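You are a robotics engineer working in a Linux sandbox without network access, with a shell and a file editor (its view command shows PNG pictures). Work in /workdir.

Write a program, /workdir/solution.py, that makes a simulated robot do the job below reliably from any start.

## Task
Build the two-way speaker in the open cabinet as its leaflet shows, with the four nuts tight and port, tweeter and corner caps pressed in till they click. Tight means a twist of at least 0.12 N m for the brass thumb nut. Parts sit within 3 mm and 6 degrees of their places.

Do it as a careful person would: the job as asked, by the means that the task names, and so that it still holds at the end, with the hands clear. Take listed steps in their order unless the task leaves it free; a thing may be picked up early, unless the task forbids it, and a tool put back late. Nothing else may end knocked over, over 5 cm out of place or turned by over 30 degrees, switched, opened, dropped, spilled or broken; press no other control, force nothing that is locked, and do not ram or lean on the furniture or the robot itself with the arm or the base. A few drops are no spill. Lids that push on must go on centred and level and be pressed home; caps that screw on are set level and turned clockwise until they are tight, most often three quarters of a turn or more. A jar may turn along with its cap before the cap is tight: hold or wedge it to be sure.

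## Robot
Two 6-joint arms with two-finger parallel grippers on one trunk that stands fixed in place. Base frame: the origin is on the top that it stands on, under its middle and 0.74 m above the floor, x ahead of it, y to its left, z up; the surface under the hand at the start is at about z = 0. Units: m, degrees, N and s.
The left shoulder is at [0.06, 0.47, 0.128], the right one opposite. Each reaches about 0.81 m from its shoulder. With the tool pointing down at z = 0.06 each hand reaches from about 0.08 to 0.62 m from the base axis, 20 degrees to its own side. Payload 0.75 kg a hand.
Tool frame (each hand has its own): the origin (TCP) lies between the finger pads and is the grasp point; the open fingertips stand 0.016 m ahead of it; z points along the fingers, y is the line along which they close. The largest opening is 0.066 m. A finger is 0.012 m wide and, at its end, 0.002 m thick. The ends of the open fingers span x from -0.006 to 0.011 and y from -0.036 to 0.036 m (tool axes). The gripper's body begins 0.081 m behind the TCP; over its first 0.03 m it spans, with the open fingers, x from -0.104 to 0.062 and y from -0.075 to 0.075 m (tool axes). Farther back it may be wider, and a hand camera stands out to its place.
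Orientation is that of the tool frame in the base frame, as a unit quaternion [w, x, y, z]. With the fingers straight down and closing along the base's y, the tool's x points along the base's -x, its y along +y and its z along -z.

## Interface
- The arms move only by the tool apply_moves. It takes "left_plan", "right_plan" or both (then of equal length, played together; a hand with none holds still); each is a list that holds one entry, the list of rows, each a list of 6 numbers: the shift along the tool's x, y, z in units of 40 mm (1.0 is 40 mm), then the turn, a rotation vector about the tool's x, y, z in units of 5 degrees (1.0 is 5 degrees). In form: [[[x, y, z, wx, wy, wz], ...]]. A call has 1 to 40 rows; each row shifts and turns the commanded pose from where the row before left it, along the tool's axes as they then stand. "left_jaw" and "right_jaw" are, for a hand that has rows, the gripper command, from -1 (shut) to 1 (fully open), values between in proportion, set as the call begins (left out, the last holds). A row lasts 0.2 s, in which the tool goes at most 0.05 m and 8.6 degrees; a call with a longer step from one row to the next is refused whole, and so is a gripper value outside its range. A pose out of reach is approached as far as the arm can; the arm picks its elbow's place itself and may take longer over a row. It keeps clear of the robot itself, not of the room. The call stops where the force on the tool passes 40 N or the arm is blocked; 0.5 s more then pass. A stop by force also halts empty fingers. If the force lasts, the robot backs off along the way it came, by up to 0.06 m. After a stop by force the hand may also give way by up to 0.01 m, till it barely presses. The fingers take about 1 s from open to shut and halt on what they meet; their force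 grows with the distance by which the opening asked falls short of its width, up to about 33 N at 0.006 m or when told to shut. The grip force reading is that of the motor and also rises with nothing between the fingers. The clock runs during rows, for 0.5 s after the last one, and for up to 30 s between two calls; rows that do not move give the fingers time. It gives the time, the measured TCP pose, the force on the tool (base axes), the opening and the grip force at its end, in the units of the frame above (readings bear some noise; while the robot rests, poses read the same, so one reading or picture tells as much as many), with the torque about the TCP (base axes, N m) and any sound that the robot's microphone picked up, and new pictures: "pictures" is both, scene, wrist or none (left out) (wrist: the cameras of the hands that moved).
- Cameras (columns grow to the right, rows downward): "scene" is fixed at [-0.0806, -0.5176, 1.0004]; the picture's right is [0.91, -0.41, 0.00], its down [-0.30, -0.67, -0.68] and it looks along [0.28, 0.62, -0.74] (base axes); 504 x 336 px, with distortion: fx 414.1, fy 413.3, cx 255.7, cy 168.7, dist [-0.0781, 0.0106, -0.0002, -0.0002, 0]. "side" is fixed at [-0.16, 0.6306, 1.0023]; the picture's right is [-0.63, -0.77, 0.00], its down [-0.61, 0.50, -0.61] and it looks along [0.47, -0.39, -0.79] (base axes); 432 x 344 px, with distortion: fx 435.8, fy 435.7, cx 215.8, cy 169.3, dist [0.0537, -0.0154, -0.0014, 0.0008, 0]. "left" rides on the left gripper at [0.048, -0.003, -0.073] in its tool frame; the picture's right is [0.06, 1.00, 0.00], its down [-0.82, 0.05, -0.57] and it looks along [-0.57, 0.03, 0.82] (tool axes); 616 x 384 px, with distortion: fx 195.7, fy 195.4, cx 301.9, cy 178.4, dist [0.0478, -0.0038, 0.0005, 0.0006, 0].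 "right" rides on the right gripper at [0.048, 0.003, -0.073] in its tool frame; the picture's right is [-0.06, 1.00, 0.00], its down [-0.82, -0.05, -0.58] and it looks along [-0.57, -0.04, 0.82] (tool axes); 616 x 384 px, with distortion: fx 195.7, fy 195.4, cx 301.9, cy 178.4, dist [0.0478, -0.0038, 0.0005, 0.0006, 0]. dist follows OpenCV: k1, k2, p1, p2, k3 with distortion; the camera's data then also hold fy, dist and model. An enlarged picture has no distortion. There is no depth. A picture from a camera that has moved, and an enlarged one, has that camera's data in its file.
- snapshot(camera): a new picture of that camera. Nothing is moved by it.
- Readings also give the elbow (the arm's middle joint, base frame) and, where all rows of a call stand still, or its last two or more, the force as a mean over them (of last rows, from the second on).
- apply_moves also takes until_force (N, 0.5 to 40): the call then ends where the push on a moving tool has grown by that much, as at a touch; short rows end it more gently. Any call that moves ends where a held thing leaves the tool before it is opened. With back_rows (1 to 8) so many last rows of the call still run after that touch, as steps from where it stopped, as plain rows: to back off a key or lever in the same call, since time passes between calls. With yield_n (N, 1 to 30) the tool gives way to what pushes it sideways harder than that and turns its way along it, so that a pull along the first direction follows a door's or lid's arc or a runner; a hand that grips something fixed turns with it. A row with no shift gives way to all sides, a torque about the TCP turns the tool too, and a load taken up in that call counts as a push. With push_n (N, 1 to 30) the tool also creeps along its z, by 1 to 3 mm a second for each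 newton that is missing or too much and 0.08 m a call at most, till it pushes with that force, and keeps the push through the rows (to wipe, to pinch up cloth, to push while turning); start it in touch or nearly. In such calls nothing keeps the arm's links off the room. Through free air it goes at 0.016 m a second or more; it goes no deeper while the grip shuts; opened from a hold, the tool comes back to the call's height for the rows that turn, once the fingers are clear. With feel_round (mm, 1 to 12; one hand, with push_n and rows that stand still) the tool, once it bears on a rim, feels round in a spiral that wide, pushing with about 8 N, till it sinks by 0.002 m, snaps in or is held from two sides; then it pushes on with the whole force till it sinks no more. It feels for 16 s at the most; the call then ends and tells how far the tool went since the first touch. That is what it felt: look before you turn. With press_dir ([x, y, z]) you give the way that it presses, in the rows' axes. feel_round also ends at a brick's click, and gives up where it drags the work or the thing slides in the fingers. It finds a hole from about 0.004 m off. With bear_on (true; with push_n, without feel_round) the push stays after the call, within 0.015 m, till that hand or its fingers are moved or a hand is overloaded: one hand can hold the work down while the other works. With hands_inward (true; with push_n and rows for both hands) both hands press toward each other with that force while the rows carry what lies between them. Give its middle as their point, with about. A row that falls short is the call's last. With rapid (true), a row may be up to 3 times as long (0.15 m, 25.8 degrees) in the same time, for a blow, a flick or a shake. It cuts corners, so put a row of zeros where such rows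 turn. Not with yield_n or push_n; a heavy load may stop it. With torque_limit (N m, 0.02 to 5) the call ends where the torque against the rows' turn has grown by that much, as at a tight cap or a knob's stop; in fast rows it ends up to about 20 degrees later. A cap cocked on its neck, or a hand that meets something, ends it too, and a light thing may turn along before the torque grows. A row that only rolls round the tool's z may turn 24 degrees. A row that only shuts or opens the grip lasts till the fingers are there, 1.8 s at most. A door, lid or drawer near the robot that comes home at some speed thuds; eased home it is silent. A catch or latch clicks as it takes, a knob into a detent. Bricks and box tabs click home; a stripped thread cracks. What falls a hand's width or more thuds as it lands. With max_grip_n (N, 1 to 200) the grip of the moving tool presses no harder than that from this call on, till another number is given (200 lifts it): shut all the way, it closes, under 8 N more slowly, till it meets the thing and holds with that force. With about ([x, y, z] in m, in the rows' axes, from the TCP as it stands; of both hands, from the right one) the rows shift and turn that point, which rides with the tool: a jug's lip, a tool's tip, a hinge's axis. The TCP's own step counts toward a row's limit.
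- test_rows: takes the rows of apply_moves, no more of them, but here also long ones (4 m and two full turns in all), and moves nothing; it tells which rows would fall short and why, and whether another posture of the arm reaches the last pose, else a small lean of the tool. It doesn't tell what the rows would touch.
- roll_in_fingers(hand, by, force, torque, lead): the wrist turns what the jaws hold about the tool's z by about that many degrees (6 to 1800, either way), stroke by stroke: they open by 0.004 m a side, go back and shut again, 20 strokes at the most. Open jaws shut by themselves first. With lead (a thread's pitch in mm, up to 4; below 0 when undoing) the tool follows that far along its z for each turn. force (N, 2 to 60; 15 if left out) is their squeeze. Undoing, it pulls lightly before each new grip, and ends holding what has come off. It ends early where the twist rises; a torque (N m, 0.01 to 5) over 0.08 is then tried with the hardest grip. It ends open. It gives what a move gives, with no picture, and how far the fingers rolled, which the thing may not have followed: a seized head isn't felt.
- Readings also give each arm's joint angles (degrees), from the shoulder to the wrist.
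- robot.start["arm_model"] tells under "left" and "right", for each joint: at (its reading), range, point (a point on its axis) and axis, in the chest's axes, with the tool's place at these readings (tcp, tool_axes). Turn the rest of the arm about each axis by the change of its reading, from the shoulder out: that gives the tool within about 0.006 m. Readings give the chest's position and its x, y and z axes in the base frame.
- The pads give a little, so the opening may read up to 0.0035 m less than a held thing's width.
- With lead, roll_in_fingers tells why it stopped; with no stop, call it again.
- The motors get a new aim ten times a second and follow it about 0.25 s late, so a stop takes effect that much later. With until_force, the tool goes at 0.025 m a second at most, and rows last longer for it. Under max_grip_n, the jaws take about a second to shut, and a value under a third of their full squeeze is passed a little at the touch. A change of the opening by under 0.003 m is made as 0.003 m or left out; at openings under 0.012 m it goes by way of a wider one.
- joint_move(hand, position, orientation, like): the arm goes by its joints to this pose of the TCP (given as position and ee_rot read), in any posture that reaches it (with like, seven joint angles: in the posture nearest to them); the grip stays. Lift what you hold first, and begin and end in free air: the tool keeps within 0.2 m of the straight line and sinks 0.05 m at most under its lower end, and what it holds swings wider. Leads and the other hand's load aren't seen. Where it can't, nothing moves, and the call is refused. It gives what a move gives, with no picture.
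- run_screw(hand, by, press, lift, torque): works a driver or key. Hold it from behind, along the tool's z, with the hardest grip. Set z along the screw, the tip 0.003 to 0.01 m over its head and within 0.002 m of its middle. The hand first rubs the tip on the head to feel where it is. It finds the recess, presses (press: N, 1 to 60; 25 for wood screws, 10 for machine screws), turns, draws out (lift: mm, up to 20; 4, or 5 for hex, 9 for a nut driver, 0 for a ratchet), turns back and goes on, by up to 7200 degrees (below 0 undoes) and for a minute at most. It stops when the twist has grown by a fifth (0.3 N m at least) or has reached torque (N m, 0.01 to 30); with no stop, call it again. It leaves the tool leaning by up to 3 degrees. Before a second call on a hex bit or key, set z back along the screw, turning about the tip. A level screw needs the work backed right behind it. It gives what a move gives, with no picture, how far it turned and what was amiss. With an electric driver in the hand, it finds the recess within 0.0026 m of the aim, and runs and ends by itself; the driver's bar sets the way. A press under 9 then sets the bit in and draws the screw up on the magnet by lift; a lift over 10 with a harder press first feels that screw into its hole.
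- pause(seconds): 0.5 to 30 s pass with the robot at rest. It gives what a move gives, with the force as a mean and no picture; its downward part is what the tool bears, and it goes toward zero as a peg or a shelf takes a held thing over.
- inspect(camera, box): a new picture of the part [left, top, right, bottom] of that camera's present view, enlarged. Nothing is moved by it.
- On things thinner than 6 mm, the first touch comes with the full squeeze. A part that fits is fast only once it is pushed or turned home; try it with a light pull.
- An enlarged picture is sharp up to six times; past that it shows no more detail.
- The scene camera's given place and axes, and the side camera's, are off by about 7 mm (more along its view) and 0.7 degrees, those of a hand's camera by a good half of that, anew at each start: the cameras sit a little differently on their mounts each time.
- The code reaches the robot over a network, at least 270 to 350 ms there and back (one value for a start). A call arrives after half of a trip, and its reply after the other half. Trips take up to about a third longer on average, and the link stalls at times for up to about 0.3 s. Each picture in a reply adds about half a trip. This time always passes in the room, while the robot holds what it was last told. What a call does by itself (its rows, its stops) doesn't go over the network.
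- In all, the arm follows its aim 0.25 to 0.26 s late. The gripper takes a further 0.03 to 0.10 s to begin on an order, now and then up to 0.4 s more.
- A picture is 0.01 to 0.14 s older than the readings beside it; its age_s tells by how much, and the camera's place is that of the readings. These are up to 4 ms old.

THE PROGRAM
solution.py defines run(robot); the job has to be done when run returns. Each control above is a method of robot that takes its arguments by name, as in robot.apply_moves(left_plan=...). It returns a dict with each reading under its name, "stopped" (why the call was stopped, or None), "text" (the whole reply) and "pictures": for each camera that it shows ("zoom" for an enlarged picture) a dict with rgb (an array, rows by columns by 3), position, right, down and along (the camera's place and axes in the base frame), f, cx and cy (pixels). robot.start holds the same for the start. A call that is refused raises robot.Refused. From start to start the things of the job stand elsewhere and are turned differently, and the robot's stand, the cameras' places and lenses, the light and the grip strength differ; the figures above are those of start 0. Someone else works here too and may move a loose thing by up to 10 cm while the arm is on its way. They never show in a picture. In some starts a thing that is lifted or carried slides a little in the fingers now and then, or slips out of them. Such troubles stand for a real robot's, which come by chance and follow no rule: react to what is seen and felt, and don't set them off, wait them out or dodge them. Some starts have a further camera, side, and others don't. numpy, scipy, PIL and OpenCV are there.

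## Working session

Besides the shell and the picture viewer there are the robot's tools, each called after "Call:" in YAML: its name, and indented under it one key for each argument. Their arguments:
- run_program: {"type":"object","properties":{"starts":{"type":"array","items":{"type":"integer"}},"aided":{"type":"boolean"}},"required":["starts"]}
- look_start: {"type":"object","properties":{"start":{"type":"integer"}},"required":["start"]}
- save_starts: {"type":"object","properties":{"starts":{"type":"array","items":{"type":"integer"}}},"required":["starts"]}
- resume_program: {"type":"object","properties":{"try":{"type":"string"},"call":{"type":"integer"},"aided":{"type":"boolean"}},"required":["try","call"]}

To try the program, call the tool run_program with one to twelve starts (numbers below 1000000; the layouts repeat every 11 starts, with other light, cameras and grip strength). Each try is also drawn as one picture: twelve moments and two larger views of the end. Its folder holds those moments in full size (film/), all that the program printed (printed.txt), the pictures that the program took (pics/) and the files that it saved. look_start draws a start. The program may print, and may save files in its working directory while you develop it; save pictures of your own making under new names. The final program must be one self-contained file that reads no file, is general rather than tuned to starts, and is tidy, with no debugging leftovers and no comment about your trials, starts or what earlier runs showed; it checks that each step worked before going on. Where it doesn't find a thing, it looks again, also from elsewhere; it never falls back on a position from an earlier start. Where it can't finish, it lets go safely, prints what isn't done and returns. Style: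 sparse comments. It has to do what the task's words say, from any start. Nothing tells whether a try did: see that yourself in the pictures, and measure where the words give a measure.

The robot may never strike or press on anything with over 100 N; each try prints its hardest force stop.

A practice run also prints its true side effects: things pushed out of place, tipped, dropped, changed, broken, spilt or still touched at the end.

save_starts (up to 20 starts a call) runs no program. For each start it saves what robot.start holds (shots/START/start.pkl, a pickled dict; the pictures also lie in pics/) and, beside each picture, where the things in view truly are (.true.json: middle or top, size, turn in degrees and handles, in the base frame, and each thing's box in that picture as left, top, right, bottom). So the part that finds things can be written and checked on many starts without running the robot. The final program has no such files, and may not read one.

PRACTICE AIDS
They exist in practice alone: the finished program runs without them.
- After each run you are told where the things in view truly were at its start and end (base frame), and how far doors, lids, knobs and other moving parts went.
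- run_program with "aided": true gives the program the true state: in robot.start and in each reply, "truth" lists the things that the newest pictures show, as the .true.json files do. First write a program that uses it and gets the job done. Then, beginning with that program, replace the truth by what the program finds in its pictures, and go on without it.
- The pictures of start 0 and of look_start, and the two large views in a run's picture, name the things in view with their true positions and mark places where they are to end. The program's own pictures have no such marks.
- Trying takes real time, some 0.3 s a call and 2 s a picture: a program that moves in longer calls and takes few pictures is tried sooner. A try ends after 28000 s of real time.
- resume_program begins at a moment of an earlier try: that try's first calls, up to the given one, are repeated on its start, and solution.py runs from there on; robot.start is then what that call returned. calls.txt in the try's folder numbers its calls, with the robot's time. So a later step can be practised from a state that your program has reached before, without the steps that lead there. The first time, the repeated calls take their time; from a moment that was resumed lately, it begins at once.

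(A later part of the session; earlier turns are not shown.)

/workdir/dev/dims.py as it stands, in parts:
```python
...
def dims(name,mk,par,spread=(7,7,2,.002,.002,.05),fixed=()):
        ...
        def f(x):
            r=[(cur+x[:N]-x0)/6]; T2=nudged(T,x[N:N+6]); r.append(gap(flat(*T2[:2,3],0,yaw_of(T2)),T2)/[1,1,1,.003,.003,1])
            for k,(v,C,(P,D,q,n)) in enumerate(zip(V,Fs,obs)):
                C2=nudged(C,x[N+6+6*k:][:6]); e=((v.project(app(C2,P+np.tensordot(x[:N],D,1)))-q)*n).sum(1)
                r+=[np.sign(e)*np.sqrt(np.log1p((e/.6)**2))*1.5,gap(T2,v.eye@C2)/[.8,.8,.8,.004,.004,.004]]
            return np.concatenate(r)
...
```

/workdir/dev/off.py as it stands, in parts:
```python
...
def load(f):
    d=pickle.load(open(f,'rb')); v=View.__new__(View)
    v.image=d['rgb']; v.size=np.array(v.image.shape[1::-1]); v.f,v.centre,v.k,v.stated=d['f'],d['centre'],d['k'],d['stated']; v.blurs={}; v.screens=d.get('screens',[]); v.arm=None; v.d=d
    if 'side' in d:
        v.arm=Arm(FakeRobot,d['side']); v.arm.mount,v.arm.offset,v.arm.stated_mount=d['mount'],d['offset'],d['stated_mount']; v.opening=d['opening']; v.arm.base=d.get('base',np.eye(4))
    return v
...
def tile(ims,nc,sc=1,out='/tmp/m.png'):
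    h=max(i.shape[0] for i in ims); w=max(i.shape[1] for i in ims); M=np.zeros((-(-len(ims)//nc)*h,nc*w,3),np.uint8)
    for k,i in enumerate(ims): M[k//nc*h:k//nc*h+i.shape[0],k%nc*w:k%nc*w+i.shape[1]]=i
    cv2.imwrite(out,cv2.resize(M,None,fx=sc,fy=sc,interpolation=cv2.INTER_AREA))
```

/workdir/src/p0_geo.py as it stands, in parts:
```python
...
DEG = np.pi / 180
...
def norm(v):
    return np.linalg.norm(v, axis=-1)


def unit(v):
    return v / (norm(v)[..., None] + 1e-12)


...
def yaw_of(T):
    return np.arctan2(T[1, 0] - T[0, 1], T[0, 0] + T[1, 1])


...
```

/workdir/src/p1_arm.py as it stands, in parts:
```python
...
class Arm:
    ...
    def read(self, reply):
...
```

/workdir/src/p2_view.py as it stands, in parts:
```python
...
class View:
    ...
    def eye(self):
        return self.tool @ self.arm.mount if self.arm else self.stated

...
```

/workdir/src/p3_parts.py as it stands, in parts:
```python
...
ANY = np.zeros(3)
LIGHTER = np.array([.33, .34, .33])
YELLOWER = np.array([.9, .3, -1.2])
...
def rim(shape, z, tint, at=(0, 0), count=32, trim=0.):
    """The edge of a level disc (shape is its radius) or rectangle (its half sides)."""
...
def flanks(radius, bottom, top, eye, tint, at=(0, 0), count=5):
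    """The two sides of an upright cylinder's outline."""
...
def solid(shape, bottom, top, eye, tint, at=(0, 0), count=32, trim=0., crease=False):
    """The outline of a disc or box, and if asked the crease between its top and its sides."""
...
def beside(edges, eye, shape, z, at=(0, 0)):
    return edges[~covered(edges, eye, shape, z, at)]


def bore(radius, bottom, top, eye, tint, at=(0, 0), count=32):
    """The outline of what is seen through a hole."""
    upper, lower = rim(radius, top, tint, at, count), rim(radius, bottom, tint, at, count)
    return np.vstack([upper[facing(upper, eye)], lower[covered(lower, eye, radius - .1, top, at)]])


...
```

```bash
cd /workdir && cat src/p4_bench.py dev/devlog.py dev/off.py dev/e5.py
```

```text
# ---------------------------------------------------------------- moving and looking about the bench

GAZE = 12 * DEG
FIXTURES = [Thing(Kind("mast", 45., 900), flat(0, 0))] + [
    Thing(Kind("arm base", radius, height), flat(60, y)) for y in (-470, 470) for radius, height in ((100., 60), (70., 170))]


def hand_points(opening):
    """Points on the surface of the gripper, in the tool's frame."""
    points = []
    for up in (0, 6, 13, 21, 30, 42, 55, 70, 85):
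        front, back = min(8.3 + .2 * up, 18), max(-1.8 - .36 * up, -22)
        points += [(x, side * (opening / 2 + y), TIP - up) for side in (-1, 1) for y in (0, min(1.6 + .45 * up, 34))
                   for x in (back, (back + front) / 2, front)]
    points += [(x, y, z) for x in (-104, -62, -20, 20, 62) for y in (-75, -38, 0, 38, 75) for z in (-81, -130)]
    points += [(x, y, z) for x, z in ((40, -58), (76, -84)) for y in (-24, 0, 24)]
    return np.array(points, float)


def leaflet_distance(points):
    x, y, z = np.moveaxis(points, -1, 0)
    ahead = (535 + .47 * z - x) * .9
    return np.maximum(np.maximum(ahead, np.maximum(-25 - y, y - 435)), z - 300)


class Bench:
    """Both arms, and what is known of the things around them."""

    def __init__(self, robot):
        self.robot = robot
        self.left, self.right = Arm(robot, "left"), Arm(robot, "right")
        self.things = []
        self.cabinet = None

    def room(self, points, ignore=()):
        """Distance from each point to the nearest obstacle other than the table."""
        distance = leaflet_distance(points)
        for thing in FIXTURES + self.things:
            if thing not in ignore:
                distance = np.minimum(distance, thing.distance(points))
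        return distance

    def clearance(self, arm, poses, opening=None):
        points = hand_points(arm.opening if opening is None else opening)
        if arm.held:
            points = np.r_[points, arm.held.corners(arm.grip)]
        swept = np.array([app(T, points) for T in poses])
        return min(self.room(swept, [arm.held]).min(), swept[..., 2].min())

    def raised(self, arm, T, height):
        above = shifted(T, UP * max(height - T[2, 3], 0))
        inward = -turn(2, arm.bearing(T[:3, 3]))[:, 0]
        for pull in range(0, 150, 6):
            if arm.reaches(shifted(above, pull * inward)):
                return shifted(above, pull * inward)
        return T

    def travel(self, arm, goal, **options):
        """Goes up as far as needed, across, and down to the goal."""
        start, best = arm.tool, None
        for height in (0, 70, 100, 130, 160, 190, 230, 280):
            a, b = self.raised(arm, start, height), self.raised(arm, goal, height)
            qa, qb = arm.joints(a), arm.joints(b)
            way = [arm.place(qa + (qb - qa) * t) for t in np.linspace(0, 1, 16)]
            length = sum(norm(A[:3, 3] - B[:3, 3]) for A, B in zip(way, way[1:]))
            swing = sum(norm(gap(A, B)[3:]) for A, B in zip(way, way[1:]))
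            spare = self.clearance(arm, way, max(arm.opening, options.get("opening", 0)))
            spare -= min(22, 3 + length / 4 + 30 * swing)
            if best is None or spare > best[0] + 1:
                best = spare, a, b, qa, qb, length, swing
            if spare > 0:
                break
        _, a, b, qa, qb, length, swing = best
        rows = int(max(length / (24 if arm.held else 32), swing / (5.8 * DEG))) + 2
        path = [arm.joints(T) for T in between(start, a, 20)] if norm(gap(start, a)) > 1 else []
        path += [qa + (qb - qa) * (t - np.sin(2 * np.pi * t) / 16) for t in np.arange(1, rows + 1) / rows]
        path += [arm.joints(T) for T in between(b, goal, 18)] if norm(gap(b, goal)) > 1 else []
        return arm.drive(path, **{"rest": 2, **options})

    def vantage(self, arm, target, distance, heading, lean=(0, 0)):
        """A pose from which the hand's camera looks at a point, as nearly from the wanted side as it can."""
        outward = turn(2, arm.bearing(target))[:, 0]
        for extra in np.arange(0, 62, 4) * DEG:
            for more in (0, 40, 80):
                ray = unit(np.r_[lean, -1] + np.tan(extra) * outward)
                R = rot(unit(np.cross(-UP, ray)) * np.arccos(-ray[2])) @ downward(heading, GAZE)
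                T = pose(target - (distance + more) * ray - R @ arm.mount[:3, 3], R)
                if arm.reaches(T, 4 * DEG) and self.clearance(arm, [T], FULL_OPENING) > 25:
                    return T
        return None

    def look(self, arm, points=None, margin=1.15):
        """A picture by the hand's camera, enlarged round the points if there are any."""
        box = None
        if points is not None:
            wide = View(self.robot.start["pictures"][arm.side])
            pixels = np.clip(wide.project(app(inv(arm.tool @ arm.mount), points)), 0, wide.size)
            extent = wide.size * max(((pixels.max(0) - pixels.min(0)) * margin / wide.size).max(), 1 / 5.9)
            if extent[0] < .7 * wide.size[0]:
                corner = np.clip((pixels.max(0) + pixels.min(0) - extent) / 2, 0, wide.size - extent)
                box = [int(v) for v in np.r_[corner, corner + extent]]
        reply = self.robot.inspect(camera=arm.side, box=box) if box else self.robot.snapshot(camera=arm.side)
        return View(next(iter(reply["pictures"].values())), arm)

    def park(self, arm):
        self.travel(arm, pose((300, 480 * arm.sign, 250), downward(0)))

    # The readings are off by some degrees per joint. Pictures of the cabinet and of the fingers tell by how much.

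    def calibration_poses(self, arm):
        target = app(self.cabinet.T, (0, 0, 70))
        bearing = arm.bearing(target)
        side, out = turn(2, bearing)[:2, 1], turn(2, bearing)[:2, 0]
        if arm is self.left:
            plan = [(0, 280, 0, 0), (-65, 210, .25, 0), (-140, 200, 0, -.2), (-80, 270, -.3, .2), (0, 180, 0, -.15),
                    (70, 230, -.25, .15), (140, 200, .1, 0), (60, 200, .3, .35)]
        else:
            plan = [(0, 340, 0, .3), (-70, 300, .3, .5), (-125, 300, -.3, .8), (0, 420, -.4, 1.2), (70, 290, -.3, .5),
                    (125, 320, .3, .8), (20, 250, .1, 1.1)]
        poses = [self.vantage(arm, target, distance, bearing + roll * DEG, a * side + b * out)
                 for roll, distance, a, b in plan]
        return [T for T in poses if T is not None]

    def calibrate(self):
        for attempt in range(3):
            sightings = []
            for arm in (self.left, self.right):
                self.sight_cabinet(arm, sightings)
                self.park(arm)
            for dropped in range(3):
                counts = [sum(view.arm is arm and not own for view, own, _ in sightings)
                          for arm in (self.left, self.right)]
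                if counts[0] < 6 or counts[1] < 4:
                    break
                misfits = self.adjust(sightings)
                if misfits.max() < 5:
                    return
                del sightings[misfits.argmax()]
            self.find_cabinet()
        raise Trouble("the arms could not be calibrated on the cabinet")

    def sight_cabinet(self, arm, sightings):
        good = 0
        for number, T in enumerate(self.calibration_poses(arm)):
            self.travel(arm, T, opening=(66, 30, 66, 48)[number % 4], pictures="wrist")
            wide = View(arm.reply["pictures"][arm.side], arm)
            fingers = locate([wide], finger_edges(arm.opening), np.eye(4), [2, 2, 4, .01, .01, .02], 2,
                             [inv(arm.mount)])
            if fingers.share > .6:
                sightings.append((wide, True, Fit(inv(arm.mount) @ fingers.T, information=fingers.information)))
            doubt = (1, .4, .25, .15)[min(good, 3)]
            found = self.free_fit(wide, self.cabinet.T, doubt)
            if found.share < .6 and doubt < 1:
                found = self.free_fit(wide, self.cabinet.T, 1)
            if found.share < .6:
                continue
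            close = self.look(arm, self.cabinet.corners(wide.eye @ found.T), 1.05)
            found = fit([close], cabinet_edges, found.T, [9, 9, 9, .1, .1, .1], 2, [np.eye(4)])
            log('cal', arm.side, number, 'fingers', round(fingers.share, 2), 'cab', round(found.share, 2), found.count)
            if found.share > .6:
                sightings.append((close, False, found))
                good += 1
                if good < 4:
                    self.adjust(sightings)

    def free_fit(self, view, guess, doubt):
        """The cabinet in the camera's frame, with little trust in where the camera is."""
        spread = np.array([22, 22, 10, .07, .07, .08]) * doubt
        fits = [locate([view], cabinet_edges, guess @ flat(0, 0, 0, half), spread, 5, [inv(view.eye)])
                for half in ((0, np.pi) if doubt == 1 else (0,))]
        fits = [fit([view], cabinet_edges, inv(view.eye) @ f.T, [30, 30, 30, .2, .2, .2], 3, [np.eye(4)]) for f in fits]
        return max(fits, key=lambda found: found.count)

    def adjust(self, sightings):
        """Solves for both arms' errors and the cabinet's pose. Returns each sighting's misfit."""
        arms = [self.left, self.right]
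        floor = np.diag(np.array([.25, .25, .25, .07 * DEG, .07 * DEG, .07 * DEG]) ** 2)
        terms = []
        for view, own, found in sightings:
            scatter = np.linalg.inv(found.information + np.diag([1e-3] * 3 + [10] * 3)) + floor
            terms.append((arms.index(view.arm), view.q, own, found.T, np.linalg.cholesky(np.linalg.inv(scatter)).T))
        view, _, found = next(sighting for sighting in sightings if not sighting[1])
        first = view.eye @ found.T
        standing = flat(first[0, 3], first[1, 3], 0, yaw_of(first))
        per_arm = np.r_[np.array([.8, .4, .4, 3, 3, 3]) * DEG, 5, 5, 1, .2 * DEG, .2 * DEG, 0, 4, 4, 6, [.5 * DEG] * 3]
        spread = np.r_[per_arm, per_arm, 300, 300, 0, 0, 0, 1]

        def apply(x):
            x = x * spread
            for arm, own in zip(arms, x[:36].reshape(2, 3, 6)):
                arm.offset, arm.mount = own[0], nudged(arm.stated_mount, own[2])
                arm.base = nudged(pose(arm.shoulder), own[1]) @ pose(-arm.shoulder)
            self.cabinet.T = nudged(standing, x[36:])

        def misfit(x):
            apply(x)
            out = [x]
            for k, q, own, seen, weight in terms:
                arm = arms[k]
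                out.append(weight @ gap(seen, inv(arm.mount) if own else inv(arm.place(q) @ arm.mount) @ self.cabinet.T))
            return np.concatenate(out)

        answer = least_squares(misfit, np.zeros(len(spread)), method="lm", ftol=1e-4)
        apply(answer.x)
        misfits = norm(answer.fun[len(spread):].reshape(-1, 6))
        log('adj', misfits.max(), self.cabinet.T[:3, 3], yaw_of(self.cabinet.T) / DEG)
        return misfits


import pickle, time, traceback
np.set_printoptions(precision=2, suppress=True, linewidth=200)
_LOG = open('log.txt', 'a')
_T0 = time.time()
def log(*a):
    print('[%4.0f %4.0f]' % (time.time() - _T0, time.process_time()), *[round(float(v), 2) if isinstance(v, (float, np.floating)) else v for v in a], file=_LOG, flush=True)
def keep(name, view, **more):
    a = view.arm
    d = dict(rgb=view.image, f=view.f, centre=view.centre, k=view.k, stated=view.stated, eye=view.eye, **more)
    if a: d.update(side=a.side, opening=view.opening, mount=a.mount, offset=a.offset, base=a.base, stated_mount=a.stated_mount, screens=view.screens)
    pickle.dump(d, open(name + '.pkl', 'wb'))
# offline harness: loads the src parts and rebuilds views from kept pickles
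import sys,glob,pickle,os,time
for f in sorted(glob.glob('/workdir/src/p*.py')): exec(compile(open(f).read(),f,'exec'))
np.set_printoptions(precision=2,suppress=True,linewidth=200)
def log(*a): pass
def keep(*a,**k): pass
class FakeRobot: start=pickle.load(open('/workdir/shots/0/start.pkl','rb'))
def load(f):
    d=pickle.load(open(f,'rb')); v=View.__new__(View)
    v.image=d['rgb']; v.size=np.array(v.image.shape[1::-1]); v.f,v.centre,v.k,v.stated=d['f'],d['centre'],d['k'],d['stated']; v.blurs={}; v.screens=d.get('screens',[]); v.arm=None; v.d=d
    if 'side' in d:
        v.arm=Arm(FakeRobot,d['side']); v.arm.mount,v.arm.offset,v.arm.stated_mount=d['mount'],d['offset'],d['stated_mount']; v.opening=d['opening']; v.arm.base=d.get('base',np.eye(4))
    return v
def draw(v,T,model,im=None,sc=1,col=(0,0,255),frame=None):
    if im is None: im=cv2.resize(v.image[:,:,::-1].copy(),None,fx=sc,fy=sc,interpolation=cv2.INTER_CUBIC)
    C=(inv(v.eye) if frame is None else frame)@T; E=visible_edges(v,C,model)
    for p in v.project(app(C,E[:,:3])): cv2.circle(im,(int((p[0]+.5)*sc*16-8),int((p[1]+.5)*sc*16-8)),16,col,-1,cv2.LINE_AA,4)
    return im
def tile(ims,nc,sc=1,out='/tmp/m.png'):
    h=max(i.shape[0] for i in ims); w=max(i.shape[1] for i in ims); M=np.zeros((-(-len(ims)//nc)*h,nc*w,3),np.uint8)
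    for k,i in enumerate(ims): M[k//nc*h:k//nc*h+i.shape[0],k%nc*w:k%nc*w+i.shape[1]]=i
    cv2.imwrite(out,cv2.resize(M,None,fx=sc,fy=sc,interpolation=cv2.INTER_AREA))
def run(robot):
    try: main(robot)
    except Exception: log(traceback.format_exc()); print('EXC')
def main(robot):
    B=Bench(robot); tr=robot.start['truth']
    c=[t for t in tr if 'cabinet' in t['name']][0]
    B.cabinet=Thing(CABINET,flat(c['centre'][0]*1000+8,c['centre'][1]*1000-8,0,-88*DEG)); B.things.append(B.cabinet)
    B.find_cabinet=lambda:None
    adj=B.adjust
    def adjust(s):
        pickle.dump([(v.arm.side,v.q,o,f.T,f.information) for v,o,f in s],open('sight.pkl','wb')); return adj(s)
    B.adjust=adjust
    B.calibrate(); log('truth',c)
    pickle.dump(dict(cab=B.cabinet.T,truth=tr,stated=[a.stated_mount for a in (B.left,B.right)]),open('state.pkl','wb'))
    n=0
    for arm,pts in((B.right,[(90,-90),(260,-90),(430,-90),(600,-90)]),(B.left,[(80,190),(230,160),(380,160),(520,180),(490,450),(340,450),(190,450)])):
        for x,y in pts:
            T=B.vantage(arm,np.array([x,y,0.]),370,0)
            if T is None: log('no vantage',x,y); continue
            B.travel(arm,T,opening=66)
            r=robot.inspect(camera=arm.side,box=[162,0,442,175]); keep(f's{n}',View(r['pictures']['zoom'],arm),truth=r.get('truth')); n+=1
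        B.park(arm)
    a=B.left; data=[]; snd=a.send
    def send(cmds,**k):
        c0,q0=a.command.copy(),a.q.copy(); r=snd(cmds,**k); data.append((tag,c0,np.array(cmds),q0,a.q.copy())); pickle.dump(data,open('servo.pkl','wb')); return r
    a.send=send
    for k in range(5):
        rng=np.random.default_rng(k); G=pose(app(B.cabinet.T,np.r_[rng.uniform(-60,60),rng.uniform(-100,100),140]),downward(rng.uniform(-1.5,.5)))
        tag='travel'; B.travel(a,shifted(G,UP*20)); tag='line'; a.line(G,6,rest=1); tag='settle'; a.settle(G,within=.2,tries=5)
    a.send=snd
    if abs(c['centre'][0]-.378)<.002 and abs(c['centre'][1]-.306)<.002:
      seen=set()
      for t in tr:
        nm=t['name'].split()[-1]; p=np.array(t['centre'])*1000
        if nm in seen or nm in('cabinet','baffle'): continue
        seen.add(nm); arm=B.left if p[1]>60 else B.right; B.park(B.right if arm is B.left else B.left)
        s=np.array(t['size'])*1000; th=Thing(Kind(nm,(s[0]/2,s[1]/2),s[2]),flat(p[0],p[1],0,t['yaw']*DEG)); b=arm.bearing(p)
        for j,(roll,ln) in enumerate([(0,.1),(0,.9),(-80,.7),(80,.7),(0,2.)]):
            h=b+roll*DEG; T=B.vantage(arm,p,165+s[0]*.5,h,turn(2,h)[:2,0]*ln)
            if T is None: continue
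            B.travel(arm,T); keep(f'c_{nm}{j}',B.look(arm,th.corners(),1.3),T=th.T)
```

View /workdir/start0/pics/000_scene.png

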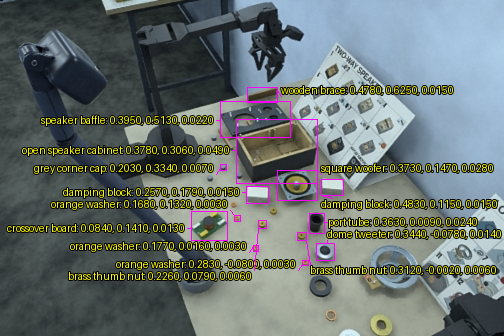

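```bash
cd /workdir; ls runs runs/010_start0 shots/0 shots/0/pics; cat dev/dims.py
```

```text
runs:
002_start7
003_start7
004_start7
005_start7
006_start10
006_start4
006_start7
006_start8
007_start1
007_start10
007_start2
007_start4
007_start7
007_start8
008_start4
008_start8
009_start7
010_start0
010_start1
010_start3
010_start5
010_start6
010_start8
010_start9
011_start7

runs/010_start0:
c_block0.pkl
c_block1.pkl
c_block2.pkl
c_block3.pkl
c_board0.pkl
c_board1.pkl
c_board2.pkl
c_board3.pkl
c_brace0.pkl
c_brace1.pkl
c_brace2.pkl
c_brace3.pkl
c_cap0.pkl
c_cap2.pkl
c_cap3.pkl
c_nut0.pkl
c_nut1.pkl
c_nut2.pkl
c_nut3.pkl
c_tube0.pkl
c_tube1.pkl
c_tube2.pkl
c_tube3.pkl
c_tweeter0.pkl
c_tweeter1.pkl
c_tweeter2.pkl
c_tweeter3.pkl
c_washer0.pkl
c_washer1.pkl
c_washer2.pkl
c_washer3.pkl
c_woofer0.pkl
c_woofer1.pkl
c_woofer2.pkl
c_woofer3.pkl
calls.txt
film
film.png
log.txt
pics
printed.txt
s0.pkl
s1.pkl
s10.pkl
s2.pkl
s3.pkl
s4.pkl
s5.pkl
s6.pkl
s7.pkl
s8.pkl
s9.pkl
servo.pkl
sight.pkl
solution.py
state.pkl

shots/0:
pics
start.pkl

shots/0/pics:
000_left.json
000_left.png
000_left.true.json
000_right.json
000_right.png
000_right.true.json
000_scene.json
000_scene.png
000_scene.true.json
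000_side.json
000_side.png
000_side.true.json
exec(open('/workdir/dev/off.py').read())
def dims(name,mk,par,spread=(7,7,2,.002,.002,.05),fixed=()):
    V=[load(f) for f in sorted(glob.glob(f'/workdir/runs/010_start0/c_{name}[0-4].pkl'))]; T=V[0].d['T']
    m=lambda p:(lambda eye:mk(eye,**p))
    T=locate(V,m(par),T,spread,3).T
    Fs=[inv(v.eye)@fit([v],m(par),T,[1,1,1,.003,.003,.01],2).T for v in V]; names=[k for k in par if k not in fixed]; x0=np.array([par[k] for k in names],float)
    for w in(2.5,1.5,1,.6,.4):
        obs=[]
        for v,C in zip(V,Fs):
            eye=inv(C)[:3,3]; E=mk(eye,**par); ok=v.shows(app(C,E[:,:3])); sc=v.f[0]/norm(eye)
            q,n,g=find_edges(v,C,E,max(2,w*sc)); g&=ok; D=[]
            for k in names:
                for h in(1e-3,-1e-3):
                    E2=mk(eye,**{**par,k:par[k]+h})
                    if E2.shape==E.shape: D.append((E2[:,:3]-E[:,:3])/h); break
            obs.append((E[g,:3],np.array(D)[:,g],q[g],n[g]))
        cur=np.array([par[k] for k in names],float); N=len(names)
        def f(x):
            r=[(cur+x[:N]-x0)/6]; T2=nudged(T,x[N:N+6]); r.append(gap(flat(*T2[:2,3],0,yaw_of(T2)),T2)/[1,1,1,.003,.003,1])
            for k,(v,C,(P,D,q,n)) in enumerate(zip(V,Fs,obs)):
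                C2=nudged(C,x[N+6+6*k:][:6]); e=((v.project(app(C2,P+np.tensordot(x[:N],D,1)))-q)*n).sum(1)
                r+=[np.sign(e)*np.sqrt(np.log1p((e/.6)**2))*1.5,gap(T2,v.eye@C2)/[.8,.8,.8,.004,.004,.004]]
            return np.concatenate(r)
        s=least_squares(f,np.zeros(N+6+6*len(V)),x_scale='jac',max_nfev=15); par.update(zip(names,cur+s.x[:N])); T=nudged(T,s.x[N:N+6]); Fs=[nudged(C,s.x[N+6+6*k:][:6]) for k,C in enumerate(Fs)]
    print(name,' '.join(f'{k}={par[k]:.2f}' for k in par),'z %.1f'%T[2,3],[round(fit([v],m(par),C,[1,1,1,.02,.02,.02],1,[np.eye(4)]).share,2) for v,C in zip(V,Fs)])
    return [draw(v,C,m(par),frame=np.eye(4)) for v,C in list(zip(V,Fs))[1:2]]
ims=[]
def xo(eye,hx,hy,t,hr,hp,cr,ct,cb):
    b=np.vstack([solid((hx,hy),0,t,eye,GREENER,count=64,trim=2)]+[bore(hr,0,t,eye,-GREENER,(s*hp,0),12) for s in(-1,1)])
    return np.vstack([beside(beside(b,eye,cr+1,ct),eye,cr+1,13),solid(cr,cb,ct,eye,ANY)])
ims+=dims('board',xo,dict(hx=46,hy=28,t=2,hr=3.2,hp=39,cr=16,ct=25,cb=23))
def wf(eye,h,fb,ft,hr,hp,sr,st,yr,yz,pr,pt):
    return np.vstack([beside(solid((h,h),fb,ft,eye,ANY,count=64,trim=2),eye,sr,st)]+[bore(hr,fb,ft,eye,ANY,(a*hp,b*hp),12) for a in(-1,1) for b in(-1,1)]+[solid(sr,ft,st,eye,-LIGHTER),beside(rim(yr,yz,YELLOWER),eye,pr+2,52),flanks(pr,34,pt,eye,-YELLOWER)])
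ims+=dims('woofer',wf,dict(h=47,fb=30,ft=33,hr=3.2,hp=38,sr=42,st=37,yr=31,yz=35,pr=8.5,pt=46))
def tw(eye,r,fb,ft,kr,kz): return np.vstack([solid(r,fb,ft,eye,ANY,crease=True),rim(kr,kz,-LIGHTER)])
ims+=dims('tweeter',tw,dict(r=25,fb=14,ft=22,kr=14,kz=26))
def po(eye,r,fb,ft,tr,b,mr): return np.vstack([solid(r,fb,ft,eye,-LIGHTER),beside(np.vstack([solid(tr,b,fb,eye,-LIGHTER),flanks(tr,4,24,eye,-LIGHTER)]),eye,r+1,fb),rim(mr,ft,ANY)])
ims+=dims('tube',po,dict(r=21,fb=40,ft=48,tr=15.5,b=1,mr=17))
def br(eye,hx,hy,b,t): return solid((hx,hy),b,t,eye,REDDER,count=64,trim=2)
ims+=dims('brace',br,dict(hx=60,hy=5.6,b=.5,t=29.5))
def bl(eye,hx,hy,b,t): return solid((hx,hy),b,t,eye,ANY,count=64,trim=3,crease=True)
ims+=dims('block',bl,dict(hx=19.5,hy=31.5,b=.5,t=29.5))
def rd(tint): return lambda eye,r,b,t,hr: np.vstack([solid(r,b,t,eye,tint,crease=True),rim(hr,t,-LIGHTER,count=12)])
ims+=dims('washer',rd(REDDER),dict(r=8,b=0,t=5,hr=3.4))
ims+=dims('nut',rd(YELLOWER),dict(r=10.2,b=0,t=12,hr=2.7))
ims+=dims('cap',lambda eye,r,b,t:solid(r,b,t,eye,-YELLOWER),dict(r=9,b=0,t=12))
tile(ims,3,.9)
```

```bash
cd /workdir && cat > /tmp/a.py <<'E'
exec(open('/workdir/dev/off.py').read())
ims=[load(f'/workdir/runs/010_start0/c_woofer{k}.pkl').image[:,:,::-1] for k in range(4)]
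tile(ims,2,1)
E
python3 /tmp/a.py; python3 -c "
import json
for t in json.load(open('/workdir/shots/0/pics/000_scene.true.json')) if isinstance(json.load(open('/workdir/shots/0/pics/000_scene.true.json')),list) else json.load(open('/workdir/shots/0/pics/000_scene.true.json')).items(): print(t)
" | cut -c1-260 | head -30
```

```text
('time_s', 0.0)
('things', [{'name': 'open speaker cabinet', 'centre': [0.378, 0.306, 0.049], 'size': [0.14, 0.22, 0.097], 'yaw': -92.0, 'tilt': 0, 'foot_top_z': [0.0, 0.097], 'box': [236, 119, 317, 183]}, {'name': 'crossover board', 'centre': [0.084, 0.141, 0.013], 'size': [
```

View /tmp/m.png

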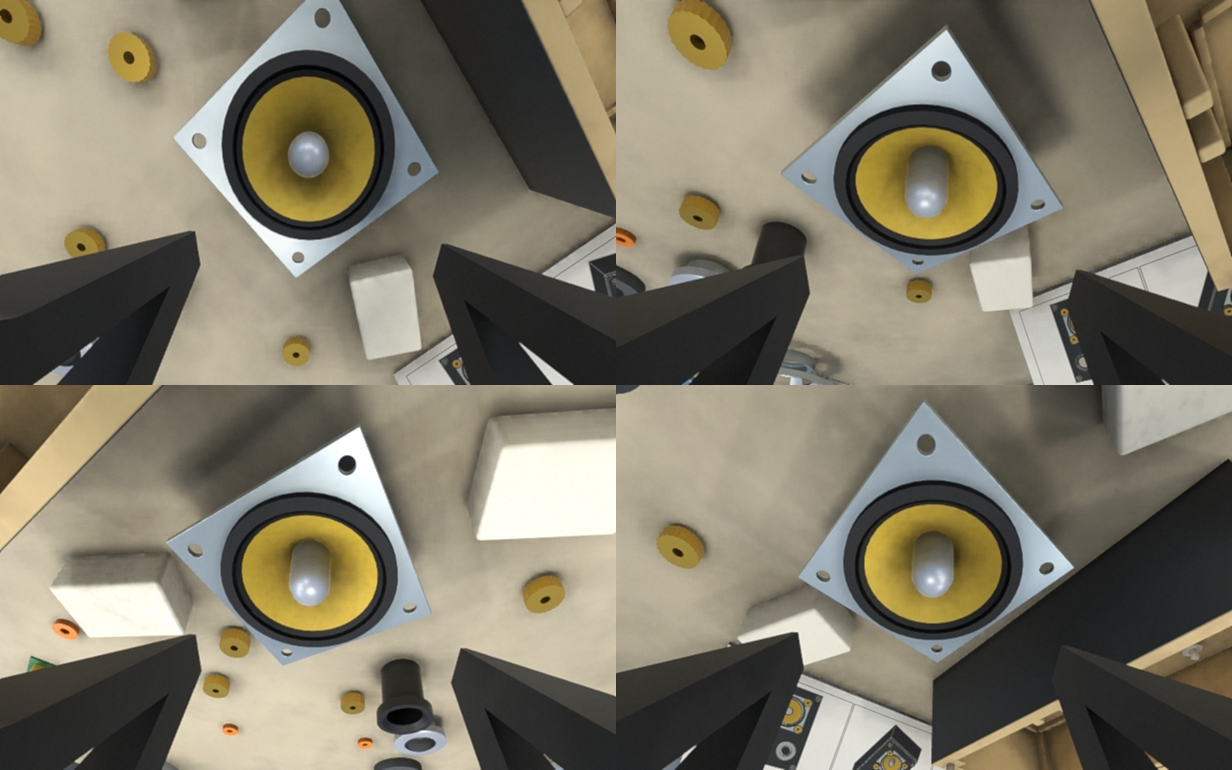

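```bash
cd /workdir && python3 - <<'E'
import re
s=open('dev/dims.py').read()
i=s.index('ims=[]')
open('dev/dimlib.py','w').write(s[:i])
E
cat > /tmp/a.py <<'E'
exec(open('/workdir/dev/dimlib.py').read())
V=[load(f'/workdir/runs/010_start0/c_woofer{k}.pkl') for k in range(4)]; T=V[0].d['T']
print(T[:3,3],yaw_of(T)/DEG)
# triangulate hand-picked holes and the plug tip
def ray(v,p):
    d=np.r_[(np.array(p)-v.centre)/v.f,1]; assert not v.k.any() or True
    if v.k.any():
        K=np.array([[v.f[0],0,v.centre[0]],[0,v.f[1],v.centre[1]],[0,0,1]]); d=np.r_[cv2.undistortPoints(np.array([[p]],float),K,v.k)[0,0],1]
    return v.eye[:3,3],unit(v.eye[:3,:3]@d)
P={0:[(322,18),(199,141),(298,257),(414,169)],1:[(941-616,70),(809-616,177),(918-616,261),(1038-616,204)],2:[(346,464-385),(195,550-385),(287,652-385),(409,607-385)],3:[(926-616,444-385),(823-616,575-385),(937-616,649-385),(1047-616,568-385)]}
for k,v in enumerate(V):
    r=[ray(v,p) for p in P[k]]
    for z in (25,30,35,40,45):
        X=np.array([o+d*(z-o[2])/d[2] for o,d in r]); print(k,z,X.mean(0),norm(X-np.roll(X,1,0)), np.arctan2(*(X[0]-X[1])[1::-1])/DEG%90)
E
python3 /tmp/a.py
```

```text
[373. 147.   0.] -95.0
0 25 [368.61 147.86  25.  ] [83.77 83.55 83.41 83.45] 85.12457293324502
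0 30 [368.36 148.21  30.  ] [81.79 81.58 81.44 81.48] 85.12457293324498
0 35 [368.11 148.55  35.  ] [79.81 79.61 79.47 79.51] 85.12457293324498
0 40 [367.86 148.9   40.  ] [77.83 77.63 77.5  77.54] 85.12457293324498
0 45 [367.62 149.24  45.  ] [75.85 75.66 75.53 75.56] 85.12457293324499
1 25 [380.54 135.38  25.  ] [86.74 86.26 86.58 86.44] 85.13505017798437
1 30 [377.29 138.87  30.  ] [84.07 83.6  83.91 83.78] 85.13505017798437
1 35 [374.04 142.37  35.  ] [81.39 80.94 81.24 81.11] 85.13505017798438
1 40 [370.79 145.86  40.  ] [78.72 78.28 78.57 78.44] 85.13505017798438
1 45 [367.54 149.35  45.  ] [76.04 75.62 75.9  75.78] 85.13505017798438
2 25 [357.66 137.07  25.  ] [85.43 85.46 85.52 85.07] 85.2288254503705
2 30 [360.09 140.12  30.  ] [83.   83.03 83.08 82.65] 85.22882545037051
2 35 [362.52 143.18  35.  ] [80.57 80.6  80.65 80.22] 85.2288254503705
2 40 [364.96 146.24  40.  ] [78.13 78.16 78.21 77.8 ] 85.2288254503705
2 45 [367.39 149.29  45.  ] [75.7  75.73 75.78 75.38] 85.2288254503705
3 25 [379.28 158.23  25.  ] [85.89 85.32 86.4  86.02] 84.88286533351297
3 30 [376.25 156.    30.  ] [83.46 82.9  83.95 83.58] 84.88286533351297
3 35 [373.21 153.78  35.  ] [81.02 80.48 81.5  81.14] 84.88286533351297
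3 40 [370.18 151.55  40.  ] [78.58 78.06 79.04 78.7 ] 84.88286533351297
3 45 [367.15 149.33  45.  ] [76.14 75.64 76.59 76.26] 84.88286533351297
```

```bash
cd /workdir && cat > /tmp/a.py <<'E'
exec(open('/workdir/dev/dimlib.py').read())
def wf(eye,h,fb,ft,hr,hp,sr,st,yr,yz,pr,pt):
    return np.vstack([beside(solid((h,h),fb,ft,eye,ANY,count=64,trim=2),eye,sr,st)]+[bore(hr,fb,ft,eye,ANY,(a*hp,b*hp),12) for a in(-1,1) for b in(-1,1)]+[solid(sr,ft,st,eye,-LIGHTER),beside(rim(yr,yz,YELLOWER),eye,pr+2,52),flanks(pr,34,pt,eye,-YELLOWER)])
ims=dims('woofer',wf,dict(h=47,fb=42.5,ft=44.5,hr=3.2,hp=38,sr=40,st=47,yr=30,yz=46,pr=8.5,pt=47))
V=[load(f'/workdir/runs/010_start0/c_woofer{k}.pkl') for k in range(4)]
ims[0]=cv2.resize(ims[0][0:300,120:500],None,fx=2.5,fy=2.5,interpolation=cv2.INTER_CUBIC)
tile(ims,1,1)
E
python3 /tmp/a.py
```

```text
woofer h=46.87 fb=44.67 ft=44.98 hr=3.33 hp=37.93 sr=41.75 st=48.94 yr=32.64 yz=45.19 pr=9.86 pt=46.99 z 0.1 [0.99, 0.94, 0.96, 0.98]
```

View /tmp/m.png

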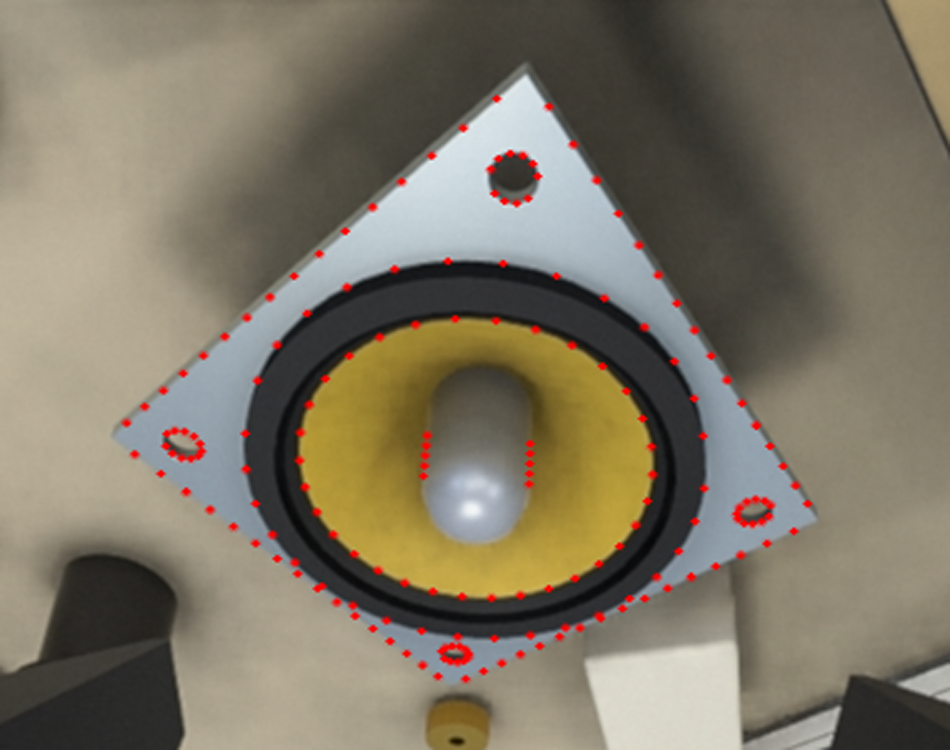

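```bash
cd /workdir
cat > /tmp/a.py <<'E'
exec(open('/workdir/dev/off.py').read())
ims=[load(f'/workdir/runs/010_start5/s{k}.pkl').image[:,:,::-1] for k in range(11)]
tile(ims,3,.8)
E
python3 /tmp/a.py
```

```text
(no output)
```

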